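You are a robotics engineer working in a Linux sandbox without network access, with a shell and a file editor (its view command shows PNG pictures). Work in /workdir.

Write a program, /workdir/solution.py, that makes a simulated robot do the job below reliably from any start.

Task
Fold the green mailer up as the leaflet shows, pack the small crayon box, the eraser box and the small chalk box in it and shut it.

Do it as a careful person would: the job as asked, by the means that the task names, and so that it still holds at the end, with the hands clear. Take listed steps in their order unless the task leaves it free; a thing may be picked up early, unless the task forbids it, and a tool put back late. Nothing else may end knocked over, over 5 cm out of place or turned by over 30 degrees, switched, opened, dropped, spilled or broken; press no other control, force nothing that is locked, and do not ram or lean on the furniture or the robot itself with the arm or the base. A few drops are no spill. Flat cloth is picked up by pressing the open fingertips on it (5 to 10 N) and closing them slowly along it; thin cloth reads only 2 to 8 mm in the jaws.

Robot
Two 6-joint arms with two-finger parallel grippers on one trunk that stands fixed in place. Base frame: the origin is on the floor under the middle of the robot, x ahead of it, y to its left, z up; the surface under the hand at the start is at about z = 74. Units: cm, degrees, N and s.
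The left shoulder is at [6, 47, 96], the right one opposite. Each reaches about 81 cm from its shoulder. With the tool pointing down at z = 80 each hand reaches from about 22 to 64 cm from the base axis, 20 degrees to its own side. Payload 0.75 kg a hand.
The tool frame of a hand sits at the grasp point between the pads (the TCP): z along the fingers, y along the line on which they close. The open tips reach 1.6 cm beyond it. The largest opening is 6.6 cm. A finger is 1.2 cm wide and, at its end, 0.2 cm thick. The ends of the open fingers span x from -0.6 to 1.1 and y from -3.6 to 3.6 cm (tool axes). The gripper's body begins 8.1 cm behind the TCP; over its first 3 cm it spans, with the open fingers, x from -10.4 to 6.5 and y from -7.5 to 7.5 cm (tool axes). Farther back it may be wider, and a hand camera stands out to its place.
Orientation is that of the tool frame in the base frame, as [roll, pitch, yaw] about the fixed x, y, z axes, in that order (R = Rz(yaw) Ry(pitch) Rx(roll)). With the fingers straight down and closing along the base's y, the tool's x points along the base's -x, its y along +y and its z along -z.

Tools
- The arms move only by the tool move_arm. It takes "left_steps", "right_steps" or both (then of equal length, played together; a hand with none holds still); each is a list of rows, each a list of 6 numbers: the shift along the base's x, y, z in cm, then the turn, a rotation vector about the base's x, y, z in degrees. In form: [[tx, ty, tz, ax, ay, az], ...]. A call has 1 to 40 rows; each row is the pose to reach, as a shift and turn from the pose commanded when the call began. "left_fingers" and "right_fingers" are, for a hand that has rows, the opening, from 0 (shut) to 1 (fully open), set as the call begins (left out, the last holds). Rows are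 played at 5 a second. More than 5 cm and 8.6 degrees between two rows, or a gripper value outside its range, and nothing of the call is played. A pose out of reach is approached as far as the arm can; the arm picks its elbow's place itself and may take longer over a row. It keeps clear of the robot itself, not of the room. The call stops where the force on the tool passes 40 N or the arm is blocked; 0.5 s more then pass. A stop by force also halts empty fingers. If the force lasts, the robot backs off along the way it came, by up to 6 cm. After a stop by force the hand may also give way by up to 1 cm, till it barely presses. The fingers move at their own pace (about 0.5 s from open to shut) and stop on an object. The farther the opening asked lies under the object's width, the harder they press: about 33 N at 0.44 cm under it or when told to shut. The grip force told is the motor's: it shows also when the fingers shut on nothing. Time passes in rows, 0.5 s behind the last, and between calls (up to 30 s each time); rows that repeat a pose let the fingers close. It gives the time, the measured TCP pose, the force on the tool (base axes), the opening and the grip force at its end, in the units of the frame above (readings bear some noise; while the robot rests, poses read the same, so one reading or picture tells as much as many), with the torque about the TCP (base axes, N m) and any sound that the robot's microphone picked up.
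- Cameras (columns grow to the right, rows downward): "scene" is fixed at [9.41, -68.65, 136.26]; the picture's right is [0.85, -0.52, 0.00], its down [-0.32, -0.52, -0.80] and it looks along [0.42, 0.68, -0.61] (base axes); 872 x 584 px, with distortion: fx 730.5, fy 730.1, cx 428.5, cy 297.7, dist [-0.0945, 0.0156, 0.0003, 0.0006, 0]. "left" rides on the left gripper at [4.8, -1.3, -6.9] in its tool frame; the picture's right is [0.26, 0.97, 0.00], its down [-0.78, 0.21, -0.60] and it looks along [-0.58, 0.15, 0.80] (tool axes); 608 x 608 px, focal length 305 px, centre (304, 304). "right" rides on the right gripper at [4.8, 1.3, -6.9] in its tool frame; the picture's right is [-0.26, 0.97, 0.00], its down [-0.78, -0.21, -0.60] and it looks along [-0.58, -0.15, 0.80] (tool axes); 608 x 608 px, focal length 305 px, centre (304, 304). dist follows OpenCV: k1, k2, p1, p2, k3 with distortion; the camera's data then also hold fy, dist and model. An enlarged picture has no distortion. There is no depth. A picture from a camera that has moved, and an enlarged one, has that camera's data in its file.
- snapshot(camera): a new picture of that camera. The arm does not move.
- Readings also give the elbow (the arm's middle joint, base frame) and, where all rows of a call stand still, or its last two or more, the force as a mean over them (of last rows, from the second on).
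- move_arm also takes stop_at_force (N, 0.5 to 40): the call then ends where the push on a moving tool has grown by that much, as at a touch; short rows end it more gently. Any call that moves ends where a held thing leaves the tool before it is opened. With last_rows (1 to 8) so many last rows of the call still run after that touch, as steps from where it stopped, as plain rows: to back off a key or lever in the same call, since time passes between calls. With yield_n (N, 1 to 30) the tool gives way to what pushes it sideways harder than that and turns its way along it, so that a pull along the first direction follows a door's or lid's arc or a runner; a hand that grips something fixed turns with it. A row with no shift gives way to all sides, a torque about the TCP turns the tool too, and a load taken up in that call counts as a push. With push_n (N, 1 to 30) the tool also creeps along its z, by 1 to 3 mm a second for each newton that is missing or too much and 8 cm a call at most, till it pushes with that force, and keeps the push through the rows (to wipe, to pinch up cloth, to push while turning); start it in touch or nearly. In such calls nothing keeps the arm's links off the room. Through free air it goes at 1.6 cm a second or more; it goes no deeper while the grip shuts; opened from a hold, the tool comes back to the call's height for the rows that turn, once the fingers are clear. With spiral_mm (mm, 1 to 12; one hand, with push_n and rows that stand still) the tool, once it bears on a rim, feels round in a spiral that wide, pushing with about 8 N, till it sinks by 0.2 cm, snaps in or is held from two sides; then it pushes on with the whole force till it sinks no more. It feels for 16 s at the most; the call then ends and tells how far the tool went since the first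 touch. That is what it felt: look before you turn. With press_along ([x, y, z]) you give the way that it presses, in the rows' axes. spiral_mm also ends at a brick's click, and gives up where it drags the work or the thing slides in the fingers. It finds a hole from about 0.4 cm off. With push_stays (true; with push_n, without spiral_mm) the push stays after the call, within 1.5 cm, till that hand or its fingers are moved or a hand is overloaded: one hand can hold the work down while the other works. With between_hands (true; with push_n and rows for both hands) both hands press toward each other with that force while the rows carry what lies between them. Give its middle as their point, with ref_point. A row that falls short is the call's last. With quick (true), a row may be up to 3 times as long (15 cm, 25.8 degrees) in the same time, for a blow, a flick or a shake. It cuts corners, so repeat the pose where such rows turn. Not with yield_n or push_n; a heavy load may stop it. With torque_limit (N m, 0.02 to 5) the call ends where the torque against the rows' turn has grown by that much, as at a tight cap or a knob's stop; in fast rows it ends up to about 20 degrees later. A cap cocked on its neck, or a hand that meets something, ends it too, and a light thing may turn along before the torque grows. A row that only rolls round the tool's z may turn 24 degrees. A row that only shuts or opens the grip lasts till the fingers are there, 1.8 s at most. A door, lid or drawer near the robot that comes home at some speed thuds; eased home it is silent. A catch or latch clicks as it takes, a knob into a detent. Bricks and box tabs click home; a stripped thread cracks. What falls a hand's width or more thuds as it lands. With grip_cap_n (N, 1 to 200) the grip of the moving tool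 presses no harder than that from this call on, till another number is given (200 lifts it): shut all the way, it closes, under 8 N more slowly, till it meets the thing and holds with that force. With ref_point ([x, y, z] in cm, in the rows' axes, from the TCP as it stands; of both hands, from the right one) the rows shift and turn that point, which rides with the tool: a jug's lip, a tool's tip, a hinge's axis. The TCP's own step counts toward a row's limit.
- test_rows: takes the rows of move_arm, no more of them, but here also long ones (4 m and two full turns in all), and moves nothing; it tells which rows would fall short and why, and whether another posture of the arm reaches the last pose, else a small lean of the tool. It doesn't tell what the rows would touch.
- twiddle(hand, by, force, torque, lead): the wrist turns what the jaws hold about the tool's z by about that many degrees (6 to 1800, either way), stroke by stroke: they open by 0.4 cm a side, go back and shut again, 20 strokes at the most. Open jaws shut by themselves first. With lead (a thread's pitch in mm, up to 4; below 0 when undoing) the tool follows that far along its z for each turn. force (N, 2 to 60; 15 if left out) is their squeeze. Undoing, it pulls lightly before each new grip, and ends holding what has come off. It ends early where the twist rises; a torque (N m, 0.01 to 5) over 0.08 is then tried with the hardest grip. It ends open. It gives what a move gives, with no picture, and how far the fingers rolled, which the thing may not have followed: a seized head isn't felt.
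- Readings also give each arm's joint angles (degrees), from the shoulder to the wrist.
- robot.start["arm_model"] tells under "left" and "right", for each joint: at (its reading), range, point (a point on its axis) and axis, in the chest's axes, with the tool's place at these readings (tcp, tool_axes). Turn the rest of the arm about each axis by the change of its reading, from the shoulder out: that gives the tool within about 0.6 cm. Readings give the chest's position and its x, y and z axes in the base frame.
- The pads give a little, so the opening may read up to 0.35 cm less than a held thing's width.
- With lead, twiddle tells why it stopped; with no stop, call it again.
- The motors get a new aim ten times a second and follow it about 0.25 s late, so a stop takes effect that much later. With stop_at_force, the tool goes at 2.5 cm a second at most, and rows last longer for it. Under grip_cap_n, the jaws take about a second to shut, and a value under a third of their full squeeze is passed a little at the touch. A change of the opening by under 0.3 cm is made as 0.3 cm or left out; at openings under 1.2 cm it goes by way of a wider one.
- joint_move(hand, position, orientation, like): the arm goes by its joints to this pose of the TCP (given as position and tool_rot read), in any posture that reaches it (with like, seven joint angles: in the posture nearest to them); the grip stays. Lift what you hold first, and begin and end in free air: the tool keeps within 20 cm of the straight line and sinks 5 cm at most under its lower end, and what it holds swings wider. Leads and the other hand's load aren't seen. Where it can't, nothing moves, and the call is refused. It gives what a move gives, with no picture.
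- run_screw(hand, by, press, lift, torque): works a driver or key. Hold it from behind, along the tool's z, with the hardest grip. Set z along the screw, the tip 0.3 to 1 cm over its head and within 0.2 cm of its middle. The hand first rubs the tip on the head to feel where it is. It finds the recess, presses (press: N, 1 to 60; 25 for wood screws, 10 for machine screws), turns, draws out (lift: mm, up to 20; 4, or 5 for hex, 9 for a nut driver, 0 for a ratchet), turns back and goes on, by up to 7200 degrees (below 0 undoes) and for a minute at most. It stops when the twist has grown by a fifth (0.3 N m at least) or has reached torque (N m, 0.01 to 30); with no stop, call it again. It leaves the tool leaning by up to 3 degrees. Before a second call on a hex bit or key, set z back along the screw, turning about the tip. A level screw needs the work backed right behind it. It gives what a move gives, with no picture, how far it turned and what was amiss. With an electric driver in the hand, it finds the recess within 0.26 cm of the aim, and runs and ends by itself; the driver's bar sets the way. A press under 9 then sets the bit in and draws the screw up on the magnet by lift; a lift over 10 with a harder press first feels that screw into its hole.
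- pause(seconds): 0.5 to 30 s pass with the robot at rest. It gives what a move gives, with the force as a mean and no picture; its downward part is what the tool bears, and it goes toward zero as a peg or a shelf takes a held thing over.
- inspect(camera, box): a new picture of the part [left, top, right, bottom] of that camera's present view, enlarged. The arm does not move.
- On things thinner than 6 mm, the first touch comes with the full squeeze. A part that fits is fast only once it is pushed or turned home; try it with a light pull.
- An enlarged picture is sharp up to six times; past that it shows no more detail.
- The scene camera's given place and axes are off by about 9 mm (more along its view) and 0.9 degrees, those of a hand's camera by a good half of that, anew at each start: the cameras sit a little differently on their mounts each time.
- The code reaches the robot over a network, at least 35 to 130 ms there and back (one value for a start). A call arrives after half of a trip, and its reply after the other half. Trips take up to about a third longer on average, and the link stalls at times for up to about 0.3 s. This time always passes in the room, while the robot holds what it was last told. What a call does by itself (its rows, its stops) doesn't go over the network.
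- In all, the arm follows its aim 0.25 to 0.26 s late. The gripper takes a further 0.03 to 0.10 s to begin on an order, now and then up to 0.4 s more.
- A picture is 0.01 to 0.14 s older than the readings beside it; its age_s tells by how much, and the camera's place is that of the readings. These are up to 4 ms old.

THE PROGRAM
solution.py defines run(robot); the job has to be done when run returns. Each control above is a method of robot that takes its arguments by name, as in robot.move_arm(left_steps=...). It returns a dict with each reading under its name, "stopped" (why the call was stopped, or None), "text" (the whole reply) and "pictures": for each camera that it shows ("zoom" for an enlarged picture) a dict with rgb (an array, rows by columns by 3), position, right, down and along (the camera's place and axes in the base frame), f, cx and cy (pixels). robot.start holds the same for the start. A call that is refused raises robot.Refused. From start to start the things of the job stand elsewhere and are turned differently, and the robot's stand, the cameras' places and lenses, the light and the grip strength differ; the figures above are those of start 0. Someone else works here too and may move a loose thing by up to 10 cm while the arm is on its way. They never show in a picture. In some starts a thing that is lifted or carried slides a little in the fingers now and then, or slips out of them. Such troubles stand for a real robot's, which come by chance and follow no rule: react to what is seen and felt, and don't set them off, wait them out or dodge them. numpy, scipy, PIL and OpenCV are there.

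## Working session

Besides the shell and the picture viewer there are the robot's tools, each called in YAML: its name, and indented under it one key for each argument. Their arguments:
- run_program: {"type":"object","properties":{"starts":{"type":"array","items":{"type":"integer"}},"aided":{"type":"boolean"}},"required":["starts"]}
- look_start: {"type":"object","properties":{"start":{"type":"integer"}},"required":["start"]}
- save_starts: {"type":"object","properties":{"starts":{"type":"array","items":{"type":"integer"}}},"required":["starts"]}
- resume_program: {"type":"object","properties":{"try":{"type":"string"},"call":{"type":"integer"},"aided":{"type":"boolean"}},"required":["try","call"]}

Start 0 reads:
clock: 0.0
left_position: [38.94, 14.97, 97.33]
left_tool_rot: [179.1, -1.0, 179.9]
left_force: [-0.9, 0.0, 0.6]
left_wrist_torque: [-0.05, 0.01, 0.01]
left_grip_width: 6.59
left_gripper_force: 0.0
left_joint angles: [44.2, 21.9, 0.0, 76.3, 0.1, 83.1, 44.0]
left_elbow: [18.0, 35.3, 121.6]
right_position: [33.4, -11.44, 103.13]
right_tool_rot: [-178.9, -0.8, -179.7]
right_force: [-0.5, -0.5, 0.6]
right_wrist_torque: [0.02, 0.0, 0.0]
right_grip_width: 6.59
right_gripper_force: 0.1
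right_joint angles: [52.4, 18.9, 0.0, 69.9, 0.0, 92.6, 52.1]
right_elbow: [15.41, -34.8, 122.49]
chest position: [-0.03, 0.01, 96.0]
chest axes: [[1.0, 0.0004, 0.0], [-0.0004, 1.0, 0.0], [0.0, 0.0, 1.0]]
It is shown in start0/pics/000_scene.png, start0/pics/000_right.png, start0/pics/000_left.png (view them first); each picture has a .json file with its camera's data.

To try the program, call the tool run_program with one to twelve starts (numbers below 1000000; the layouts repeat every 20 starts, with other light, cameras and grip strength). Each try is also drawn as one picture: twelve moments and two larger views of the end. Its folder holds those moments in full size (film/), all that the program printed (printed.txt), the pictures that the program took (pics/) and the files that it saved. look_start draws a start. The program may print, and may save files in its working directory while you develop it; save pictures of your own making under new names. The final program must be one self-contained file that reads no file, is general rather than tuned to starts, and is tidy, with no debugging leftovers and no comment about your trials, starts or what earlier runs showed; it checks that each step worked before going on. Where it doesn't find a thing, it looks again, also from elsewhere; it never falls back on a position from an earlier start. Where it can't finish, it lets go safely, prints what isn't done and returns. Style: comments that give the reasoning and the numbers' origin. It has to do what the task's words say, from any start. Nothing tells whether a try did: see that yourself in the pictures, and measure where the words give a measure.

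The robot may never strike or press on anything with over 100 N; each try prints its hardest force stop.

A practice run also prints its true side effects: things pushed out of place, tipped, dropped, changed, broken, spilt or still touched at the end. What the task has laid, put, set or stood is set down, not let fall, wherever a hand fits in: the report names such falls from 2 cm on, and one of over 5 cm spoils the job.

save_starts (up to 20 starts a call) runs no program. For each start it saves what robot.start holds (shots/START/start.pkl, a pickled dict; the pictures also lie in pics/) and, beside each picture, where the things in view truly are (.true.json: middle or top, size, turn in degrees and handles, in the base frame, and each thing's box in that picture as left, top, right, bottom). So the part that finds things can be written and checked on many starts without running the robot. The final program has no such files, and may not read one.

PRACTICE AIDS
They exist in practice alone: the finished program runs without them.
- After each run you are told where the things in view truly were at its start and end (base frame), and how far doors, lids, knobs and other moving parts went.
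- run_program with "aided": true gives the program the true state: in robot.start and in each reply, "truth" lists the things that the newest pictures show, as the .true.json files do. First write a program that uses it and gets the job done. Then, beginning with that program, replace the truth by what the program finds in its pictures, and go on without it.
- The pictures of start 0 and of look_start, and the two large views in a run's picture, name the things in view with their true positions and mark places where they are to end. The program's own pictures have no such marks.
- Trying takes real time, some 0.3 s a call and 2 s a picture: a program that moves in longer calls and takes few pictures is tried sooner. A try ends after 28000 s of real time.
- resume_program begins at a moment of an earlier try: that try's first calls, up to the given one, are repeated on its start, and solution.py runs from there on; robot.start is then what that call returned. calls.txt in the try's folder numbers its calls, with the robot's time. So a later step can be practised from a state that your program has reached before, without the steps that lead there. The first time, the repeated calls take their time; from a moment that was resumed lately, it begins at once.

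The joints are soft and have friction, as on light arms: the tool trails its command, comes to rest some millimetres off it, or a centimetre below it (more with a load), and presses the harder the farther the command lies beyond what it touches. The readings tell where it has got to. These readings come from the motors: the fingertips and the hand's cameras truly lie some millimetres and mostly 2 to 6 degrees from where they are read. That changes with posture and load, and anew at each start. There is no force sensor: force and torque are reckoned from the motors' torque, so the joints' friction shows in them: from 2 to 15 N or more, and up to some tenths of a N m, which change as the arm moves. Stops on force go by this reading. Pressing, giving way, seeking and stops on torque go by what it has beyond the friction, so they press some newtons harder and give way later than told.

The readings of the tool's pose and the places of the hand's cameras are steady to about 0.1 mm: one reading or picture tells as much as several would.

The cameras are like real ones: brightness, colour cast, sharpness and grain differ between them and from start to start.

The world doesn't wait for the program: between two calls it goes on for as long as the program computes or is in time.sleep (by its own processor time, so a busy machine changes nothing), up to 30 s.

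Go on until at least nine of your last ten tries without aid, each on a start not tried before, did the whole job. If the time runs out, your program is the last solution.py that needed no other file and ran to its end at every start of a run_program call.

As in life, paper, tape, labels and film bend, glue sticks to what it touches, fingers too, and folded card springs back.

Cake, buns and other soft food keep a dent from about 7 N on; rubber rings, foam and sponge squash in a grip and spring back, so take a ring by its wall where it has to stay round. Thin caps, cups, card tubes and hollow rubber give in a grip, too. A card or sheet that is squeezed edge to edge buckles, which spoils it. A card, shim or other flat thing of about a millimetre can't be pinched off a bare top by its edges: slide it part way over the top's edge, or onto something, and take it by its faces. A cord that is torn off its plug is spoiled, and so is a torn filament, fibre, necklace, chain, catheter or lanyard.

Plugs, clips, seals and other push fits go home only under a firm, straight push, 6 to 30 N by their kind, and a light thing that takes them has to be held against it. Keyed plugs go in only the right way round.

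```bash
cd /workdir; ls -laR . | head -50; cat start0/pics/*.json; nproc; free -g; python3 -V
```

```text
.:
total 16
drwxr-xr-x  4 agent agent 4096 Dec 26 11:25 .
drwxr-xr-x 22 root  root  4096 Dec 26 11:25 ..
drwxr-xr-x  2 agent agent 4096 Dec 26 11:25 pics
drwxr-xr-x  3 agent agent 4096 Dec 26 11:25 start0

./pics:
total 8
drwxr-xr-x 2 agent agent 4096 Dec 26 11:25 .
drwxr-xr-x 4 agent agent 4096 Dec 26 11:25 ..

./start0:
total 12
drwxr-xr-x 3 agent agent 4096 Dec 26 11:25 .
drwxr-xr-x 4 agent agent 4096 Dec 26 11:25 ..
drwxr-xr-x 2 agent agent 4096 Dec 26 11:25 pics

./start0/pics:
total 1684
drwxr-xr-x 2 agent agent   4096 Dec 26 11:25 .
drwxr-xr-x 3 agent agent   4096 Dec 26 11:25 ..
-rw-r--r-- 1 agent agent    191 Jan  1  1970 000_left.json
-rw-r--r-- 1 agent agent 594978 Jan  1  1970 000_left.png
-rw-r--r-- 1 agent agent    197 Jan  1  1970 000_right.json
-rw-r--r-- 1 agent agent 515989 Jan  1  1970 000_right.png
-rw-r--r-- 1 agent agent    273 Jan  1  1970 000_scene.json
-rw-r--r-- 1 agent agent 589451 Jan  1  1970 000_scene.png
{"position": [34.2, 13.69, 104.45], "right": [-0.254, 0.967, 0.0176], "down": [0.7862, 0.1958, 0.5861], "along": [0.5634, 0.1627, -0.81], "f": 305.2, "cx": 304.0, "cy": 304.0, "age_s": 0.019}{"position": [28.7, -10.05, 110.09], "right": [0.2502, 0.9679, -0.0225], "down": [0.7848, -0.1891, 0.5902], "along": [0.567, -0.1653, -0.8069], "f": 305.2, "cx": 304.0, "cy": 304.0, "age_s": 0.033}{"position": [9.41, -68.65, 136.26], "right": [0.8527, -0.5224, 0.0], "down": [-0.3169, -0.5172, -0.795], "along": [0.4153, 0.6779, -0.6066], "f": 730.5, "cx": 428.5, "cy": 297.7, "fy": 730.1, "dist": [-0.0945, 0.0156, 0.0003, 0.0006, 0], "model": "radial", "age_s": 0.042}2
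               total        used        free      shared  buff/cache   available
Mem:               3           0           3           0           0           3
Swap:              0           0           0
Python 3.13.15
```

View /workdir/start0/pics/000_scene.png

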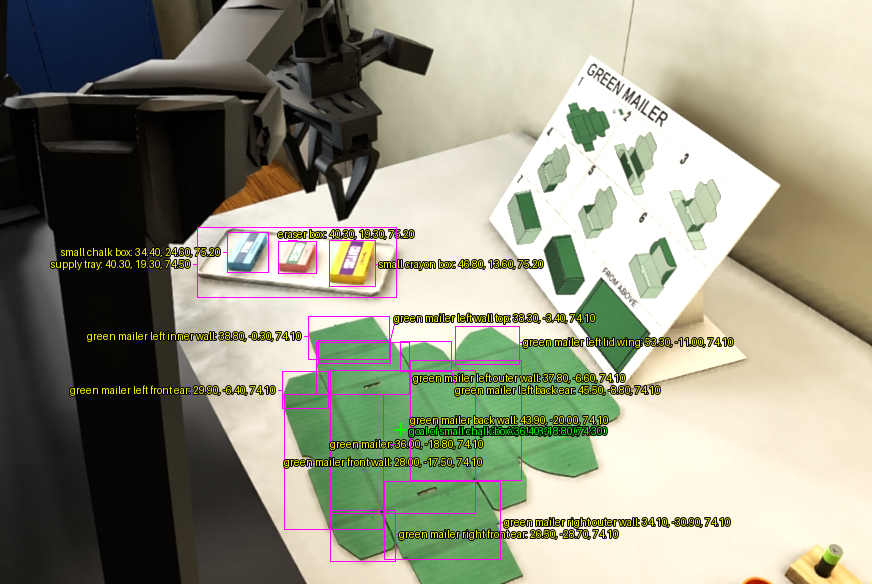

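View /workdir/start0/pics/000_left.png

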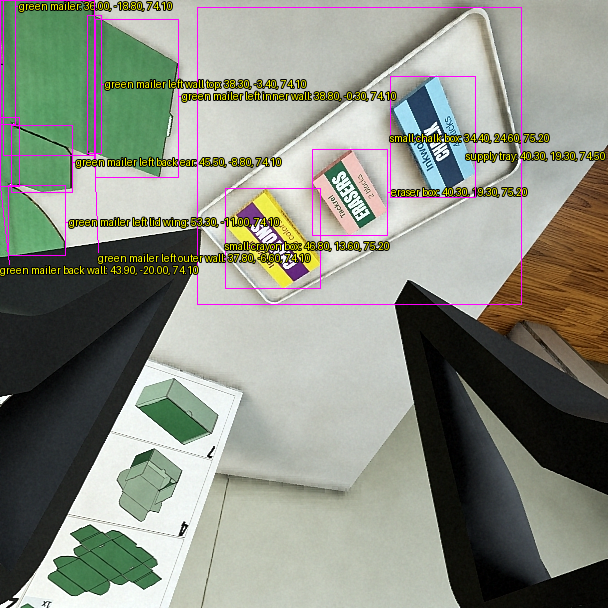

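View /workdir/start0/pics/000_right.png

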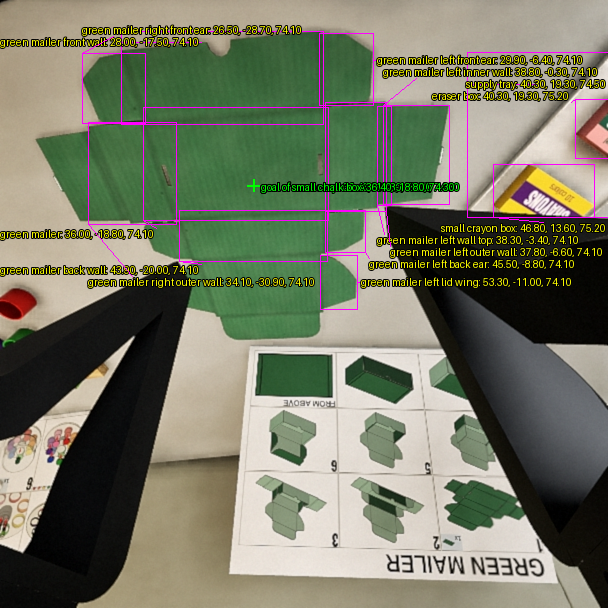

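save_starts:
  starts: [0,1,2,3,4,5,6,7,8,9,10,11,12,13,14,15,16,17,18,19]

```text
shots/0: start.pkl, pics/000_scene.true.json, pics/000_right.true.json, pics/000_left.true.json
shots/1: start.pkl, pics/000_scene.true.json, pics/000_right.true.json, pics/000_left.true.json
shots/2: start.pkl, pics/000_scene.true.json, pics/000_right.true.json, pics/000_left.true.json
shots/3: start.pkl, pics/000_scene.true.json, pics/000_right.true.json, pics/000_left.true.json
shots/4: start.pkl, pics/000_scene.true.json, pics/000_right.true.json, pics/000_left.true.json
shots/5: start.pkl, pics/000_scene.true.json, pics/000_right.true.json, pics/000_left.true.json
shots/6: start.pkl, pics/000_scene.true.json, pics/000_right.true.json, pics/000_left.true.json
shots/7: start.pkl, pics/000_scene.true.json, pics/000_right.true.json, pics/000_left.true.json
shots/8: start.pkl, pics/000_scene.true.json, pics/000_right.true.json, pics/000_left.true.json
shots/9: start.pkl, pics/000_scene.true.json, pics/000_right.true.json, pics/000_left.true.json
shots/10: start.pkl, pics/000_scene.true.json, pics/000_right.true.json, pics/000_left.true.json
shots/11: start.pkl, pics/000_scene.true.json, pics/000_right.true.json, pics/000_left.true.json
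shots/12: start.pkl, pics/000_scene.true.json, pics/000_right.true.json, pics/000_left.true.json
shots/13: start.pkl, pics/000_scene.true.json, pics/000_right.true.json, pics/000_left.true.json
shots/14: start.pkl, pics/000_scene.true.json, pics/000_right.true.json, pics/000_left.true.json
shots/15: start.pkl, pics/000_scene.true.json, pics/000_right.true.json, pics/000_left.true.json
shots/16: start.pkl, pics/000_scene.true.json, pics/000_right.true.json, pics/000_left.true.json
shots/17: start.pkl, pics/000_scene.true.json, pics/000_right.true.json, pics/000_left.true.json
shots/18: start.pkl, pics/000_scene.true.json, pics/000_right.true.json, pics/000_left.true.json
shots/19: start.pkl, pics/000_scene.true.json, pics/000_right.true.json, pics/000_left.true.json
```

```bash
cd /workdir; cat > solution.py <<'E'
import numpy as np, pickle
def run(robot):
    s=robot.start
    for k,v in s.items():
        if k!='pictures': print(k, v)
    r=robot.inspect(camera='scene', box=[480,50,790,380])
    print(r['text'])
    r=robot.inspect(camera='right', box=[225,335,565,590])
    r=robot.inspect(camera='right', box=[240,400,400,560])
    r=robot.inspect(camera='right', box=[380,400,540,560])
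    r=robot.inspect(camera='right', box=[240,335,460,415])
    r=robot.inspect(camera='scene', box=[540,90,660,210])
    r=robot.inspect(camera='scene', box=[640,150,760,270])
    r=robot.inspect(camera='scene', box=[500,130,620,250])
    r=robot.inspect(camera='scene', box=[570,180,690,310])
    r=robot.inspect(camera='scene', box=[490,180,660,370])
    print({k:(v if k!='pictures' else {a:{c:(d if c!='rgb' else d.shape) for c,d in b.items()} for a,b in v.items()}) for k,v in r.items()})
E
```

```text
(no output)
```

run_program:
  starts: [0]
  aided: true

```text
start 0: the program ran to its end; ended at 1 s after 10 calls; force stops 0; side effects: none; picture: runs/002_start0/film.png
truly, at the start (base frame, cm): green mailer middle [36.0, -18.8, 74.1], turned -99.0 degrees; small crayon box middle [46.8, 13.6, 75.2], turned -129.0 degrees; green mailer inside top [36.4, -18.8, 74.3], turned -99.0 degrees; eraser box middle [40.3, 19.3, 75.2], turned -129.0 degrees; small chalk box middle [34.4, 24.6, 75.2], turned -129.0 degrees; supply tray middle [40.3, 19.3, 74.5], turned -132.0 degrees; green mailer left inner wall middle [38.8, -0.3, 74.1], turned to -0.0 degrees (shut 90.0, open 0.0); green mailer left wall top middle [38.3, -3.4, 74.1], turned to -0.0 degrees (shut 90.0, open 0.0); green mailer left front ear middle [29.9, -6.4, 74.1], turned to -0.0 degrees (shut 90.0, open 0.0); green mailer left outer wall middle [37.8, -6.6, 74.1], turned to -0.0 degrees (shut 90.0, open 0.0); green mailer front wall middle [28.0, -17.5, 74.1], turned to 0.0 degrees (shut 90.0, open 0.0); green mailer left back ear middle [45.5, -8.8, 74.1], turned to 0.0 degrees (shut 90.0, open 0.0); green mailer back wall middle [43.9, -20.0, 74.1], turned to -0.0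 degrees (shut 90.0, open 0.0); green mailer right front ear middle [26.5, -28.7, 74.1], turned to -0.0 degrees (shut 90.0, open 0.0); green mailer right outer wall middle [34.1, -30.9, 74.1], turned to -0.0 degrees (shut 90.0, open 0.0); green mailer left lid wing middle [53.3, -11.0, 74.1], turned to 0.0 degrees (shut 90.0, open 0.0)
truly, at the end (base frame, cm): green mailer middle [36.0, -18.8, 74.1], turned -99.0 degrees; small crayon box middle [46.8, 13.6, 75.2], turned -129.0 degrees; green mailer inside top [36.4, -18.8, 74.3], turned -99.0 degrees; eraser box middle [40.3, 19.3, 75.2], turned -129.0 degrees; small chalk box middle [34.4, 24.6, 75.2], turned -129.0 degrees; supply tray middle [40.3, 19.3, 74.5], turned -132.0 degrees; green mailer left inner wall middle [38.8, -0.3, 74.1], turned to -0.0 degrees (shut 90.0, open 0.0); green mailer left wall top middle [38.3, -3.4, 74.1], turned to -0.0 degrees (shut 90.0, open 0.0); green mailer left front ear middle [29.9, -6.4, 74.1], turned to -0.0 degrees (shut 90.0, open 0.0); green mailer left outer wall middle [37.8, -6.6, 74.1], turned to -0.0 degrees (shut 90.0, open 0.0); green mailer front wall middle [28.0, -17.5, 74.1], turned to 0.0 degrees (shut 90.0, open 0.0); green mailer left back ear middle [45.5, -8.8, 74.1], turned to 0.0 degrees (shut 90.0, open 0.0); green mailer back wall middle [43.9, -20.0, 74.1], turned to -0.0 degrees (shut 90.0, open 0.0); green mailer right front ear middle [26.5, -28.7, 74.1], turned to -0.0 degrees (shut 90.0, open 0.0); green mailer right outer wall middle [34.1, -30.9, 74.1], turned to -0.0 degrees (shut 90.0, open 0.0); green mailer left lid wing middle [53.3, -11.0, 74.1], turned to 0.0 degrees (shut 90.0, open 0.0)
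truly, parts that move: green mailer left inner wall turns from 90 (shut) to 0 (open) degrees: -0 at the start, -0 to -0 on the way, -0 at the end; green mailer left wall top turns from 90 (shut) to 0 (open) degrees: -0 at the start, -0 to -0 on the way, -0 at the end; green mailer left front ear turns from 90 (shut) to 0 (open) degrees: -0 at the start, -0 to -0 on the way, -0 at the end; green mailer left outer wall turns from 90 (shut) to 0 (open) degrees: -0 at the start, -0 to -0 on the way, -0 at the end; green mailer front wall turns from 90 (shut) to 0 (open) degrees: 0 at the start, 0 to 0 on the way, 0 at the end; green mailer left back ear turns from 90 (shut) to 0 (open) degrees: 0 at the start, 0 to 0 on the way, 0 at the end; green mailer back wall turns from 90 (shut) to 0 (open) degrees: -0 at the start, -0 to -0 on the way, -0 at the end; green mailer right front ear turns from 90 (shut) to 0 (open) degrees: -0 at the start, -0 to -0 on the way, -0 at the end
 3.6, 1.6], 'yaw': -129.0, 'tilt': 0, 'foot_top_z': [74.4, 76.0]}, {'name': 'supply tray', 'centre': [40.3, 19.3, 74.5], 'size': [13.0, 28.0, 1.0], 'yaw': -132.0, 'tilt': 0, 'foot_top_z': [74.0, 75.0]}, {'name': 'green mailer left inner wall', 'centre': [38.8, -0.3, 74.1], 'handles': [[39.1, 1.7, 74.1]], 'moves': 'turns', 'axis': [0.99, -0.15, 0.0], 'pivot': [38.4, -3.1, 74.1], 'now': -0.0, 'shut_open': [90.0, 0.0]}, {'name': 'green mailer left wall top', 'centre': [38.3, -3.4, 74.1], 'moves': 'turns', 'axis': [0.99, -0.15, 0.0], 'pivot': [38.3, -3.8, 74.1], 'now': -0.0, 'shut_open': [90.0, 0.0]}, {'name': 'green mailer left front ear', 'centre': [29.9, -6.4, 74.1], 'handles': [[30.5, -4.8, 74.1]], 'moves': 'turns', 'axis': [0.99, -0.15, 0.0], 'pivot': [29.3, -8.6, 74.1], 'now': -0.0, 'shut_open': [90.0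, 0.0]}, {'name': 'green mailer left outer wall', 'centre': [37.8, -6.6, 74.1], 'moves': 'turns', 'axis': [0.99, -0.15, 0.0], 'pivot': [37.4, -9.5, 74.1], 'now': -0.0, 'shut_open': [90.0, 0.0]}, {'name': 'green mailer front wall', 'centre': [28.0, -17.5, 74.1], 'moves': 'turns', 'axis': [0.15, 0.99, 0.0], 'pivot': [30.9, -18.0, 74.1], 'now': 0.0, 'shut_open': [90.0, 0.0]}, {'name': 'green mailer left back ear', 'centre': [45.5, -8.8, 74.1], 'handles': [[45.4, -7.1, 74.1]], 'moves': 'turns', 'axis': [0.99, -0.15, 0.0], 'pivot': [45.4, -11.1, 74.1], 'now': 0.0, 'shut_open': [90.0, 0.0]}, {'name': 'green mailer back wall', 'centre': [43.9, -20.0, 74.1], 'moves': 'turns', 'axis': [-0.15, -0.99, 0.0], 'pivot': [41.1, -19.5, 74.1], 'now': -0.0, 'shut_open': [90.0, 0.0]}, {'name': 'green mailer right front ear', 'centre': [26.5, -28.7, 74.1], 'handles': [[26.6, -30.4, 74.1]], 'moves': 'turns', 'axis': [-0.99, 0.15, 0.0], 'pivot': [26.6, -26.4, 74.1], 'now': -0.0, 'shut_open': [90.0, 0.0]}, {'name': 'green mailer right outer wall', 'centre': [34.1, -30.9, 74.1], 'moves': 'turns', 'axis': [-0.99, 0.15, 0.0], 'pivot': [34.6, -28.0, 74.1], 'now': -0.0, 'shut_open': [90.0, 0.0]}, {'name': 'green mailer left lid wing', 'centre': [53.3, -11.0, 74.1], 'handles': [[54.6, -9.2, 74.1]], 'moves': 'turns', 'axis': [0.99, -0.15, 0.0], 'pivot': [52.8, -13.0, 74.1], 'now': 0.0, 'shut_open': [90.0, 0.0]}], 'pictures': {'zoom': {'position': array([  9.41, -68.65, 136.26]), 'right': array([ 0.8527, -0.5224,  0.    ]), 'down': array([-0.3169, -0.5172, -0.795 ]), 'along': array([ 0.4153,  0.6779, -0.6066]), 'f': 2217.7, 'cx': -13.0, 'cy': 361.7, 'age_s': 0.024, 'rgb': (583, 872, 3)}}}
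```

```bash
cd /workdir; ls runs/002_start0 runs/002_start0/*; head -c 9000 runs/002_start0/printed.txt; echo; cat runs/002_start0/calls.txt; ls shots/0 shots/0/pics
```

```text
runs/002_start0/calls.txt
runs/002_start0/film.png
runs/002_start0/printed.txt
runs/002_start0/solution.py

runs/002_start0:
calls.txt
film
film.png
pics
printed.txt
solution.py

runs/002_start0/film:
00_0s.png
01_0s.png
02_0s.png
03_0s.png
04_0s.png
05_0s.png
06_1s.png
07_1s.png
08_1s.png
09_1s.png
10_1s.png
11_1s.png

runs/002_start0/pics:
000_left.json
000_left.png
000_right.json
000_right.png
000_scene.json
000_scene.png
001_zoom.json
001_zoom.png
002_zoom.json
002_zoom.png
003_zoom.json
003_zoom.png
004_zoom.json
004_zoom.png
005_zoom.json
005_zoom.png
006_zoom.json
006_zoom.png
007_zoom.json
007_zoom.png
008_zoom.json
008_zoom.png
009_zoom.json
009_zoom.png
010_zoom.json
010_zoom.png
stopped None
text clock: 0.0
left_position: [38.94, 14.97, 97.33]
left_tool_rot: [179.1, -1.0, 179.9]
left_force: [-0.9, 0.0, 0.6]
left_wrist_torque: [-0.05, 0.01, 0.01]
left_grip_width: 6.59
left_gripper_force: 0.0
left_joint angles: [44.2, 21.9, 0.0, 76.3, 0.1, 83.1, 44.0]
left_elbow: [18.0, 35.3, 121.6]
right_position: [33.4, -11.44, 103.13]
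right_tool_rot: [-178.9, -0.8, -179.7]
right_force: [-0.5, -0.5, 0.6]
right_wrist_torque: [0.02, 0.0, 0.0]
right_grip_width: 6.59
right_gripper_force: 0.1
right_joint angles: [52.4, 18.9, 0.0, 69.9, 0.0, 92.6, 52.1]
right_elbow: [15.41, -34.8, 122.49]
chest position: [-0.03, 0.01, 96.0]
chest axes: [[1.0, 0.0004, 0.0], [-0.0004, 1.0, 0.0], [0.0, 0.0, 1.0]]
clock 0.0
left_position [38.94, 14.97, 97.33]
left_tool_rot [179.1, -1.0, 179.9]
left_force [-0.9, 0.0, 0.6]
left_wrist_torque [-0.05, 0.01, 0.01]
left_grip_width 6.59
left_gripper_force 0.0
left_joint angles [44.2, 21.9, 0.0, 76.3, 0.1, 83.1, 44.0]
left_elbow [18.0, 35.3, 121.6]
right_position [33.4, -11.44, 103.13]
right_tool_rot [-178.9, -0.8, -179.7]
right_force [-0.5, -0.5, 0.6]
right_wrist_torque [0.02, 0.0, 0.0]
right_grip_width 6.59
right_gripper_force 0.1
right_joint angles [52.4, 18.9, 0.0, 69.9, 0.0, 92.6, 52.1]
right_elbow [15.41, -34.8, 122.49]
chest position [-0.03, 0.01, 96.0]
chest axes [[1.0, 0.0004, 0.0], [-0.0004, 1.0, 0.0], [0.0, 0.0, 1.0]]
truth [{'name': 'green mailer', 'centre': [36.0, -18.8, 74.1], 'size': [18.6, 10.3, 0.3], 'yaw': -99.0, 'tilt': 0, 'foot_top_z': [74.0, 74.3]}, {'name': 'small crayon box', 'centre': [46.8, 13.6, 75.2], 'size': [9.0, 5.0, 1.7], 'yaw': -129.0, 'tilt': 0, 'foot_top_z': [74.4, 76.1]}, {'name': 'green mailer inside', 'top': [36.4, -18.8, 74.3], 'size': [14.2, 7.6], 'yaw': -99.0}, {'name': 'eraser box', 'centre': [40.3, 19.3, 75.2], 'size': [6.2, 4.2, 1.6], 'yaw': -129.0, 'tilt': 0, 'foot_top_z': [74.4, 76.0]}, {'name': 'small chalk box', 'centre': [34.4, 24.6, 75.2], 'size': [8.4, 3.6, 1.6], 'yaw': -129.0, 'tilt': 0, 'foot_top_z': [74.4, 76.0]}, {'name': 'supply tray', 'centre': [40.3, 19.3, 74.5], 'size': [13.0, 28.0, 1.0], 'yaw': -132.0, 'tilt': 0, 'foot_top_z': [74.0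, 75.0]}, {'name': 'green mailer left inner wall', 'centre': [38.8, -0.3, 74.1], 'handles': [[39.1, 1.7, 74.1]], 'moves': 'turns', 'axis': [0.99, -0.15, 0.0], 'pivot': [38.4, -3.1, 74.1], 'now': -0.0, 'shut_open': [90.0, 0.0]}, {'name': 'green mailer left wall top', 'centre': [38.3, -3.4, 74.1], 'moves': 'turns', 'axis': [0.99, -0.15, 0.0], 'pivot': [38.3, -3.8, 74.1], 'now': -0.0, 'shut_open': [90.0, 0.0]}, {'name': 'green mailer left front ear', 'centre': [29.9, -6.4, 74.1], 'handles': [[30.5, -4.8, 74.1]], 'moves': 'turns', 'axis': [0.99, -0.15, 0.0], 'pivot': [29.3, -8.6, 74.1], 'now': -0.0, 'shut_open': [90.0, 0.0]}, {'name': 'green mailer left outer wall', 'centre': [37.8, -6.6, 74.1], 'moves': 'turns', 'axis': [0.99, -0.15, 0.0], 'pivot': [37.4, -9.5, 74.1], 'now': -0.0, 'shut_open': [90.0, 0.0]}, {'name': 'green mailer front wall', 'centre': [28.0, -17.5, 74.1], 'moves': 'turns', 'axis': [0.15, 0.99, 0.0], 'pivot': [30.9, -18.0, 74.1], 'now': 0.0, 'shut_open': [90.0, 0.0]}, {'name': 'green mailer left back ear', 'centre': [45.5, -8.8, 74.1], 'handles': [[45.4, -7.1, 74.1]], 'moves': 'turns', 'axis': [0.99, -0.15, 0.0], 'pivot': [45.4, -11.1, 74.1], 'now': 0.0, 'shut_open': [90.0, 0.0]}, {'name': 'green mailer back wall', 'centre': [43.9, -20.0, 74.1], 'moves': 'turns', 'axis': [-0.15, -0.99, 0.0], 'pivot': [41.1, -19.5, 74.1], 'now': -0.0, 'shut_open': [90.0, 0.0]}, {'name': 'green mailer right front ear', 'centre': [26.5, -28.7, 74.1], 'handles': [[26.6, -30.4, 74.1]], 'moves': 'turns', 'axis': [-0.99, 0.15, 0.0], 'pivot': [26.6, -26.4, 74.1], 'now': -0.0, 'shut_open': [90.0, 0.0]}, {'name': 'green mailer right outer wall', 'centre': [34.1, -30.9, 74.1], 'moves': 'turns', 'axis': [-0.99, 0.15, 0.0], 'pivot': [34.6, -28.0, 74.1], 'now': -0.0, 'shut_open': [90.0,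 0.0]}, {'name': 'green mailer left lid wing', 'centre': [53.3, -11.0, 74.1], 'handles': [[54.6, -9.2, 74.1]], 'moves': 'turns', 'axis': [0.99, -0.15, 0.0], 'pivot': [52.8, -13.0, 74.1], 'now': 0.0, 'shut_open': [90.0, 0.0]}]
arm_model {'left': {'at': [44.18, 21.94, 0.0, 76.28, 0.09, 83.12, 43.97], 'range': [[-175.0, 175.0], [-104.0, 70.0], [0.0, 0.0], [2.0, 178.0], [-175.0, 175.0], [-105.0, 126.0], [-175.0, 175.0]], 'point': [[6.0, 47.0, -4.81], [6.0, 47.0, 0.0], [6.0, 47.0, 0.0], [18.0, 35.34, 25.6], [32.2, 21.54, 22.74], [39.29, 14.64, 21.31], [39.11, 14.8, 10.84]], 'axis': [[0.0, 0.0, -1.0], [0.6969, 0.7171, 0.0], [0.0, 0.0, 0.0], [0.6969, 0.7171, 0.0], [-0.7098, 0.6898, 0.1431], [0.6968, 0.7173, -0.0016], [0.0179, -0.0151, 0.9997]], 'slides': [False, False, False, False, False, False, False], 'tcp': [38.94, 14.95, 1.34], 'tool_axes': [[-0.9999, 0.0025, 0.0172], [0.0028, 0.9999, 0.0151], [-0.0171, 0.0151, -0.9997]]}, 'right': {'at': [52.39, 18.87, 0.0, 69.91, 0.0, 92.56, 52.06], 'range': [[-175.0, 175.0], [-104.0, 70.0], [0.0, 0.0], [2.0, 178.0], [-175.0, 175.0], [-105.0, 126.0], [-175.0, 175.0]], 'point': [[6.0, -47.0, -4.8], [6.0, -47.0, 0.0], [6.0, -47.0, 0.0], [15.36, -34.85, 26.46], [27.57, -19.01, 26.89], [33.67, -11.09, 27.1], [33.52, -11.29, 16.63]], 'axis': [[0.0, 0.0, 1.0], [-0.7921, 0.6104, 0.0], [0.0, 0.0, 0.0], [-0.7921, 0.6104, 0.0], [0.6102, 0.7919, 0.0214], [-0.7921, 0.6104, 0.0], [-0.0142, -0.0185, -0.9997]], 'slides': [False, False, False, False, False, False, False], 'tcp': [33.39, -11.46, 7.13], 'tool_axes': [[-0.9999, -0.0048, 0.0135], [-0.0051, 0.9998, -0.0184], [-0.0134, -0.0185, -0.9997]]}}
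1.71 times; it has an f, cx and cy of its own
{'stopped': None, 'text': '3.04 times; it has an f, cx and cy of its own', '3.04 times; it has an f, cx and cy of its own': '', 'truth': [{'name': 'green mailer', 'centre': [36.0, -18.8, 74.1], 'size': [18.6, 10.3, 0.3], 'yaw': -99.0, 'tilt': 0, 'foot_top_z': [74.0, 74.3]}, {'name': 'small crayon box', 'centre': [46.8, 13.6, 75.2], 'size': [9.0, 5.0, 1.7], 'yaw': -129.0, 'tilt': 0, 'foot_top_z': [74.4, 76.1]}, {'name': 'green mailer inside', 'top': [36.4, -18.8, 74.3], 'size': [14.2, 7.6], 'yaw': -99.0}, {'name': 'eraser box', 'centre': [40.3, 19.3, 75.2], 'size': [6.2, 4.2, 1.6], 'yaw': -129.0, 'tilt': 0, 'foot_top_z': [74.4, 76.0]}, {'name': 'small chalk box', 'centre': [34.4, 24.6, 75.2], 'size': [8.4, 3.6, 1.6], 'yaw': -129.0, 'tilt': 0, 'foot_top_z': [74.4, 76.0]}, {'name': 'supply tray', 'centre': [40.3, 19.3, 74.5], 'size': [13.0, 28.0, 1.0], 'yaw': -132.0, 'tilt': 0, 'foot_top_z': [74.0, 75.0]}, {'name': 'green mailer left inner wall', 'centre': [38.8, -0.3, 74.1], 'handles': [[39.1, 1.7, 74.1]], 'moves': 'turns', 'axis': [0.99, -0.15, 0.0], 'pivot': [38.4, -3.1, 74.1], 'now': -0.0, 'shut_open': [90.0, 0.0]}, {'name': 'green mailer left wall top', 'centre': [38.3, -3.4, 74.1], 'moves': 'turns', 'axis': [0.99, -0.15, 0.0], 'pivot': [38.3, -3.8, 74.1], 'now': -0.0, 'shut_open': [90.0, 0.0]}, {'name': 'green mailer left front ear', 'centre': [29.9, -6.4, 74.1], 'handles': [[30.5, -4.8, 74.1]], 'moves': 'turns', 'axis': [0.99, -0.15, 0.0], 'pivot': [29.3, -8.6, 74.1], 'now': -0.0, 'shut_open': [90.0, 0.0]}, {'name': 'green mailer left outer wall', 'centre': [37.8, -6.6, 74.1], 'moves': 'turns', 'axis': [0.99, -0.15, 0.0], 'pivot': [37.4, -9.5, 74.1], 'now': -0.0, 'shut_open': [90.0, 0.0]}, {'name': 'green mailer front wall',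 'centre': [28.0, -17.5, 74.1], 'moves': 'turns', 'axis': [0.15, 0.99, 0.0], 'pivot': [30.9, -18.0, 74.1], 'now': 0.0, 'shut_open': [90.0, 0.0]}, {'name': 'green mailer left back ear', 'centre': [45.5, -8.8, 74.1], 'handles': [[45.4, -7.1, 74.1]], 'moves': 'turns', 'axis': [0.99, -0.15, 0.0], 'pivot': [45.4, -11.1, 74.1], 'now': 0.0, 'shut_open': [90.0, 0.0]}, {'name': 'green mailer back wall', 'centre': [43.9, -20.0, 74.1], 'moves': 'turns', 'axis': [-0.15, -0.99, 0.0], 'pivot': [41.1, -19.5, 74.1], 'now': -0.0, 'shut_open': [90.0, 0.0]}, {'name': 'green mailer right front ear', 'centre': [26.5, -28.7, 74.1], 'handles': [[26.6, -30.4, 74.1]], 'moves': 'turns', 'axis': [-0.99, 0.15, 0.0], 'pivot': [26.6, -26.4, 74.1], 'now': -0.0, 'shut_open': [90.0, 0.0]}, {'name': 'green mailer right outer wall', 'centre': [34.1, -30.9, 74.1], 'moves': 'turns', 'axis': [-0.99, 0.15, 0.0], 'pivot': [34.6, -28.0, 74.1], 'now': -0.0, 'shut_open': [90.0, 0.0]}, {'name': 'green mailer left lid wing', 'centre': [53.3, -11.0, 74.1], 'handles': [[54.6, -9.2, 74.1]], 'moves': 'turns', 'axis': [0.99, -0.15, 0.0], 'pivot': [52.8, -13.0, 74.1], 'now': 0.0, 'shut_open': [90.0, 0.0]}], 'pictures': {'zoom': {'position': array([  9.41, -68.65, 136.26]), 'right': array([ 0.8527, -0.5224,  0.    ]), 'down': array([-0.3169, -0.5172, -0.795 ]), 'along': array([ 0.4153,  0.6779, -0.6066]), 'f': 2217.7, 'cx': -13.0, 'cy': 361.7, 'age_s': 0.024, 'rgb': (583, 872, 3)}}}

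1 0.1 s inspect
2 0.2 s inspect
3 0.3 s inspect
4 0.4 s inspect
5 0.5 s inspect
6 0.6 s inspect
7 0.7 s inspect
8 0.8 s inspect
9 0.9 s inspect
10 1.0 s inspect
shots/0:
pics
start.pkl

shots/0/pics:
000_left.json
000_left.png
000_left.true.json
000_right.json
000_right.png
000_right.true.json
000_scene.json
000_scene.png
000_scene.true.json
```

```bash
cd /workdir; for c in scene right left; do echo $c; python3 -c "
import json
d=json.load(open('shots/0/pics/000_$c.true.json'))
for t in (d if isinstance(d,list) else d.items()): print(t)
"; done
```

```text
scene
('time_s', 0.0)
('things', [{'name': 'green mailer', 'centre': [36.0, -18.8, 74.1], 'size': [18.6, 10.3, 0.3], 'yaw': -99.0, 'tilt': 0, 'foot_top_z': [74.0, 74.3], 'box': [330, 370, 475, 513]}, {'name': 'small crayon box', 'centre': [46.8, 13.6, 75.2], 'size': [9.0, 5.0, 1.7], 'yaw': -129.0, 'tilt': 0, 'foot_top_z': [74.4, 76.1], 'box': [329, 240, 375, 286]}, {'name': 'green mailer inside', 'top': [36.4, -18.8, 74.3], 'size': [14.2, 7.6], 'yaw': -99.0}, {'name': 'eraser box', 'centre': [40.3, 19.3, 75.2], 'size': [6.2, 4.2, 1.6], 'yaw': -129.0, 'tilt': 0, 'foot_top_z': [74.4, 76.0], 'box': [278, 241, 316, 273]}, {'name': 'small chalk box', 'centre': [34.4, 24.6, 75.2], 'size': [8.4, 3.6, 1.6], 'yaw': -129.0, 'tilt': 0, 'foot_top_z': [74.4, 76.0], 'box': [227, 232, 268, 272]}, {'name': 'supply tray', 'centre': [40.3, 19.3, 74.5], 'size': [13.0, 28.0, 1.0], 'yaw': -132.0, 'tilt': 0, 'foot_top_z': [74.0, 75.0], 'box': [197, 227, 396, 297]}, {'name': 'green mailer left inner wall', 'centre': [38.8, -0.3, 74.1], 'handles': [[39.1, 1.7, 74.1]], 'moves': 'turns', 'axis': [0.99, -0.15, 0.0], 'pivot': [38.4, -3.1, 74.1], 'now': -0.0, 'shut_open': [90.0, 0.0], 'box': [308, 316, 389, 359]}, {'name': 'green mailer left wall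 top', 'centre': [38.3, -3.4, 74.1], 'moves': 'turns', 'axis': [0.99, -0.15, 0.0], 'pivot': [38.3, -3.8, 74.1], 'now': -0.0, 'shut_open': [90.0, 0.0], 'box': [318, 340, 390, 363]}, {'name': 'green mailer left front ear', 'centre': [29.9, -6.4, 74.1], 'handles': [[30.5, -4.8, 74.1]], 'moves': 'turns', 'axis': [0.99, -0.15, 0.0], 'pivot': [29.3, -8.6, 74.1], 'now': -0.0, 'shut_open': [90.0, 0.0], 'box': [282, 371, 328, 408]}, {'name': 'green mailer left outer wall', 'centre': [37.8, -6.6, 74.1], 'moves': 'turns', 'axis': [0.99, -0.15, 0.0], 'pivot': [37.4, -9.5, 74.1], 'now': -0.0, 'shut_open': [90.0, 0.0], 'box': [316, 342, 409, 394]}, {'name': 'green mailer front wall', 'centre': [28.0, -17.5, 74.1], 'moves': 'turns', 'axis': [0.15, 0.99, 0.0], 'pivot': [30.9, -18.0, 74.1], 'now': 0.0, 'shut_open': [90.0, 0.0], 'box': [284, 394, 383, 529]}, {'name': 'green mailer left back ear', 'centre': [45.5, -8.8, 74.1], 'handles': [[45.4, -7.1, 74.1]], 'moves': 'turns', 'axis': [0.99, -0.15, 0.0], 'pivot': [45.4, -11.1, 74.1], 'now': 0.0, 'shut_open': [90.0, 0.0], 'box': [400, 341, 451, 371]}, {'name': 'green mailer back wall', 'centre': [43.9, -20.0, 74.1], 'moves': 'turns', 'axis': [-0.15, -0.99, 0.0], 'pivot': [41.1, -19.5, 74.1], 'now': -0.0, 'shut_open': [90.0, 0.0], 'box': [410, 360, 521, 480]}, {'name': 'green mailer right front ear', 'centre': [26.5, -28.7, 74.1], 'handles': [[26.6, -30.4, 74.1]], 'moves': 'turns', 'axis': [-0.99, 0.15, 0.0], 'pivot': [26.6, -26.4, 74.1], 'now': -0.0, 'shut_open': [90.0, 0.0], 'box': [330, 510, 395, 561]}, {'name': 'green mailer right outer wall', 'centre': [34.1, -30.9, 74.1], 'moves': 'turns', 'axis': [-0.99, 0.15, 0.0], 'pivot': [34.6, -28.0, 74.1], 'now': -0.0, 'shut_open': [90.0, 0.0], 'box': [384, 481, 500, 559]}, {'name': 'green mailer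 left lid wing', 'centre': [53.3, -11.0, 74.1], 'handles': [[54.6, -9.2, 74.1]], 'moves': 'turns', 'axis': [0.99, -0.15, 0.0], 'pivot': [52.8, -13.0, 74.1], 'now': 0.0, 'shut_open': [90.0, 0.0], 'box': [455, 326, 519, 364]}])
right
('time_s', 0.0)
('things', [{'name': 'green mailer', 'centre': [36.0, -18.8, 74.1], 'size': [18.6, 10.3, 0.3], 'yaw': -99.0, 'tilt': 0, 'foot_top_z': [74.0, 74.3], 'box': [143, 107, 328, 220]}, {'name': 'small crayon box', 'centre': [46.8, 13.6, 75.2], 'size': [9.0, 5.0, 1.7], 'yaw': -129.0, 'tilt': 0, 'foot_top_z': [74.4, 76.1], 'box': [493, 164, 594, 217]}, {'name': 'green mailer inside', 'top': [36.4, -18.8, 74.3], 'size': [14.2, 7.6], 'yaw': -99.0}, {'name': 'eraser box', 'centre': [40.3, 19.3, 75.2], 'size': [6.2, 4.2, 1.6], 'yaw': -129.0, 'tilt': 0, 'foot_top_z': [74.4, 76.0], 'box': [575, 99, 608, 158]}, {'name': 'small chalk box', 'centre': [34.4, 24.6, 75.2], 'size': [8.4, 3.6, 1.6], 'yaw': -129.0, 'tilt': 0, 'foot_top_z': [74.4, 76.0]}, {'name': 'supply tray', 'centre': [40.3, 19.3, 74.5], 'size': [13.0, 28.0, 1.0], 'yaw': -132.0, 'tilt': 0, 'foot_top_z': [74.0, 75.0], 'box': [467, 52, 608, 217]}, {'name': 'green mailer left inner wall', 'centre': [38.8, -0.3, 74.1], 'handles': [[39.1, 1.7, 74.1]], 'moves': 'turns', 'axis': [0.99, -0.15, 0.0], 'pivot': [38.4, -3.1, 74.1], 'now': -0.0, 'shut_open': [90.0, 0.0], 'box': [383, 105, 449, 204]}, {'name': 'green mailer left wall top', 'centre': [38.3, -3.4, 74.1], 'moves': 'turns', 'axis': [0.99, -0.15, 0.0], 'pivot': [38.3, -3.8, 74.1], 'now': -0.0, 'shut_open': [90.0, 0.0], 'box': [377, 106, 391, 205]}, {'name': 'green mailer left front ear', 'centre': [29.9, -6.4, 74.1], 'handles': [[30.5, -4.8, 74.1]], 'moves': 'turns', 'axis': [0.99, -0.15, 0.0], 'pivot': [29.3, -8.6, 74.1], 'now': -0.0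, 'shut_open': [90.0, 0.0], 'box': [319, 33, 373, 105]}, {'name': 'green mailer left outer wall', 'centre': [37.8, -6.6, 74.1], 'moves': 'turns', 'axis': [0.99, -0.15, 0.0], 'pivot': [37.4, -9.5, 74.1], 'now': -0.0, 'shut_open': [90.0, 0.0], 'box': [325, 102, 386, 211]}, {'name': 'green mailer front wall', 'centre': [28.0, -17.5, 74.1], 'moves': 'turns', 'axis': [0.15, 0.99, 0.0], 'pivot': [30.9, -18.0, 74.1], 'now': 0.0, 'shut_open': [90.0, 0.0], 'box': [121, 31, 323, 124]}, {'name': 'green mailer left back ear', 'centre': [45.5, -8.8, 74.1], 'handles': [[45.4, -7.1, 74.1]], 'moves': 'turns', 'axis': [0.99, -0.15, 0.0], 'pivot': [45.4, -11.1, 74.1], 'now': 0.0, 'shut_open': [90.0, 0.0], 'box': [325, 210, 365, 252]}, {'name': 'green mailer back wall', 'centre': [43.9, -20.0, 74.1], 'moves': 'turns', 'axis': [-0.15, -0.99, 0.0], 'pivot': [41.1, -19.5, 74.1], 'now': -0.0, 'shut_open': [90.0, 0.0], 'box': [179, 210, 327, 261]}, {'name': 'green mailer right front ear', 'centre': [26.5, -28.7, 74.1], 'handles': [[26.6, -30.4, 74.1]], 'moves': 'turns', 'axis': [-0.99, 0.15, 0.0], 'pivot': [26.6, -26.4, 74.1], 'now': -0.0, 'shut_open': [90.0, 0.0], 'box': [82, 53, 145, 123]}, {'name': 'green mailer right outer wall', 'centre': [34.1, -30.9, 74.1], 'moves': 'turns', 'axis': [-0.99, 0.15, 0.0], 'pivot': [34.6, -28.0, 74.1], 'now': -0.0, 'shut_open': [90.0, 0.0], 'box': [88, 122, 176, 224]}, {'name': 'green mailer left lid wing', 'centre': [53.3, -11.0, 74.1], 'handles': [[54.6, -9.2, 74.1]], 'moves': 'turns', 'axis': [0.99, -0.15, 0.0], 'pivot': [52.8, -13.0, 74.1], 'now': 0.0, 'shut_open': [90.0, 0.0], 'box': [320, 255, 357, 309]}])
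left
('time_s', 0.0)
('things', [{'name': 'green mailer', 'centre': [36.0, -18.8, 74.1], 'size': [18.6, 10.3, 0.3], 'yaw': -99.0, 'tilt': 0, 'foot_top_z': [74.0, 74.3], 'box': [0, 0, 15, 124]}, {'name': 'small crayon box', 'centre': [46.8, 13.6, 75.2], 'size': [9.0, 5.0, 1.7], 'yaw': -129.0, 'tilt': 0, 'foot_top_z': [74.4, 76.1], 'box': [225, 188, 320, 288]}, {'name': 'green mailer inside', 'top': [36.4, -18.8, 74.3], 'size': [14.2, 7.6], 'yaw': -99.0}, {'name': 'eraser box', 'centre': [40.3, 19.3, 75.2], 'size': [6.2, 4.2, 1.6], 'yaw': -129.0, 'tilt': 0, 'foot_top_z': [74.4, 76.0], 'box': [312, 149, 387, 235]}, {'name': 'small chalk box', 'centre': [34.4, 24.6, 75.2], 'size': [8.4, 3.6, 1.6], 'yaw': -129.0, 'tilt': 0, 'foot_top_z': [74.4, 76.0], 'box': [390, 76, 475, 197]}, {'name': 'supply tray', 'centre': [40.3, 19.3, 74.5], 'size': [13.0, 28.0, 1.0], 'yaw': -132.0, 'tilt': 0, 'foot_top_z': [74.0, 75.0], 'box': [197, 7, 521, 304]}, {'name': 'green mailer left inner wall', 'centre': [38.8, -0.3, 74.1], 'handles': [[39.1, 1.7, 74.1]], 'moves': 'turns', 'axis': [0.99, -0.15, 0.0], 'pivot': [38.4, -3.1, 74.1], 'now': -0.0, 'shut_open': [90.0, 0.0], 'box': [95, 19, 178, 177]}, {'name': 'green mailer left wall top', 'centre': [38.3, -3.4, 74.1], 'moves': 'turns', 'axis': [0.99, -0.15, 0.0], 'pivot': [38.3, -3.8, 74.1], 'now': -0.0, 'shut_open': [90.0, 0.0], 'box': [87, 15, 101, 153]}, {'name': 'green mailer left front ear', 'centre': [29.9, -6.4, 74.1], 'handles': [[30.5, -4.8, 74.1]], 'moves': 'turns', 'axis': [0.99, -0.15, 0.0], 'pivot': [29.3, -8.6, 74.1], 'now': -0.0, 'shut_open': [90.0, 0.0]}, {'name': 'green mailer left outer wall', 'centre': [37.8, -6.6, 74.1], 'moves': 'turns', 'axis': [0.99, -0.15, 0.0], 'pivot': [37.4, -9.5, 74.1], 'now': -0.0, 'shut_open': [90.0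, 0.0], 'box': [3, 0, 94, 155]}, {'name': 'green mailer front wall', 'centre': [28.0, -17.5, 74.1], 'moves': 'turns', 'axis': [0.15, 0.99, 0.0], 'pivot': [30.9, -18.0, 74.1], 'now': 0.0, 'shut_open': [90.0, 0.0]}, {'name': 'green mailer left back ear', 'centre': [45.5, -8.8, 74.1], 'handles': [[45.4, -7.1, 74.1]], 'moves': 'turns', 'axis': [0.99, -0.15, 0.0], 'pivot': [45.4, -11.1, 74.1], 'now': 0.0, 'shut_open': [90.0, 0.0], 'box': [11, 125, 72, 192]}, {'name': 'green mailer back wall', 'centre': [43.9, -20.0, 74.1], 'moves': 'turns', 'axis': [-0.15, -0.99, 0.0], 'pivot': [41.1, -19.5, 74.1], 'now': -0.0, 'shut_open': [90.0, 0.0], 'box': [0, 117, 19, 186]}, {'name': 'green mailer right front ear', 'centre': [26.5, -28.7, 74.1], 'handles': [[26.6, -30.4, 74.1]], 'moves': 'turns', 'axis': [-0.99, 0.15, 0.0], 'pivot': [26.6, -26.4, 74.1], 'now': -0.0, 'shut_open': [90.0, 0.0]}, {'name': 'green mailer right outer wall', 'centre': [34.1, -30.9, 74.1], 'moves': 'turns', 'axis': [-0.99, 0.15, 0.0], 'pivot': [34.6, -28.0, 74.1], 'now': -0.0, 'shut_open': [90.0, 0.0]}, {'name': 'green mailer left lid wing', 'centre': [53.3, -11.0, 74.1], 'handles': [[54.6, -9.2, 74.1]], 'moves': 'turns', 'axis': [0.99, -0.15, 0.0], 'pivot': [52.8, -13.0, 74.1], 'now': 0.0, 'shut_open': [90.0, 0.0], 'box': [8, 185, 65, 255]}])
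```

View /workdir/runs/002_start0/pics/001_zoom.png

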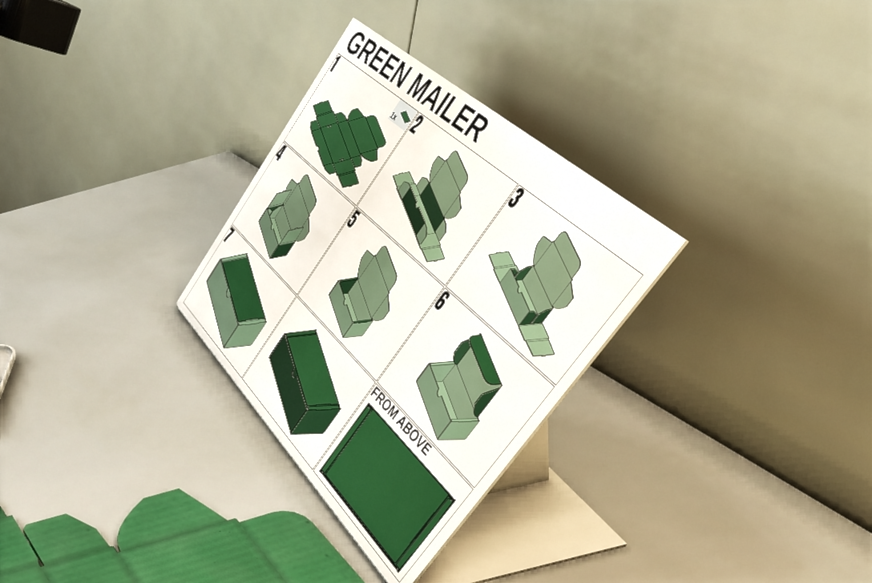

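View /workdir/runs/002_start0/pics/002_zoom.png

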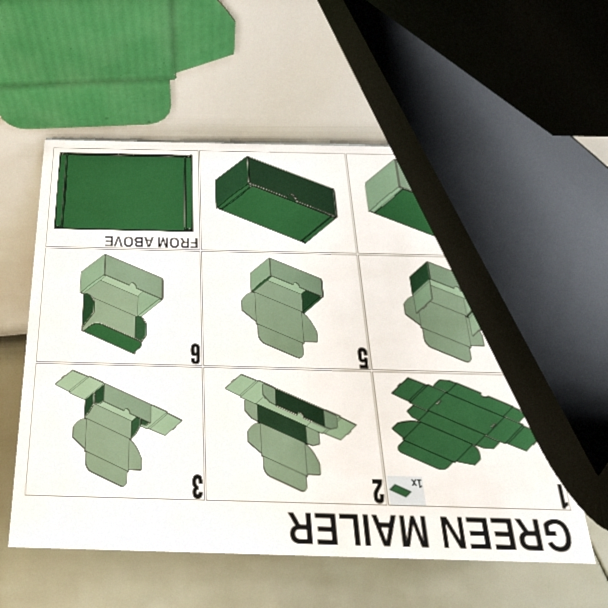

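```bash
cd /workdir; python3 -c "
import cv2,numpy as np
ims=[cv2.imread(f'shots/{i}/pics/000_scene.png') for i in range(20)]
print([i.shape for i in ims])
ims=[cv2.resize(i,(436,292)) for i in ims]
cv2.imwrite('pics/all_scene.png',np.vstack([np.hstack(ims[r*4:r*4+4]) for r in range(5)]))
"
```

```text
[(584, 872, 3), (584, 872, 3), (584, 872, 3), (584, 872, 3), (584, 872, 3), (584, 872, 3), (584, 872, 3), (584, 872, 3), (584, 872, 3), (584, 872, 3), (584, 872, 3), (584, 872, 3), (584, 872, 3), (584, 872, 3), (584, 872, 3), (584, 872, 3), (584, 872, 3), (584, 872, 3), (584, 872, 3), (584, 872, 3)]
```

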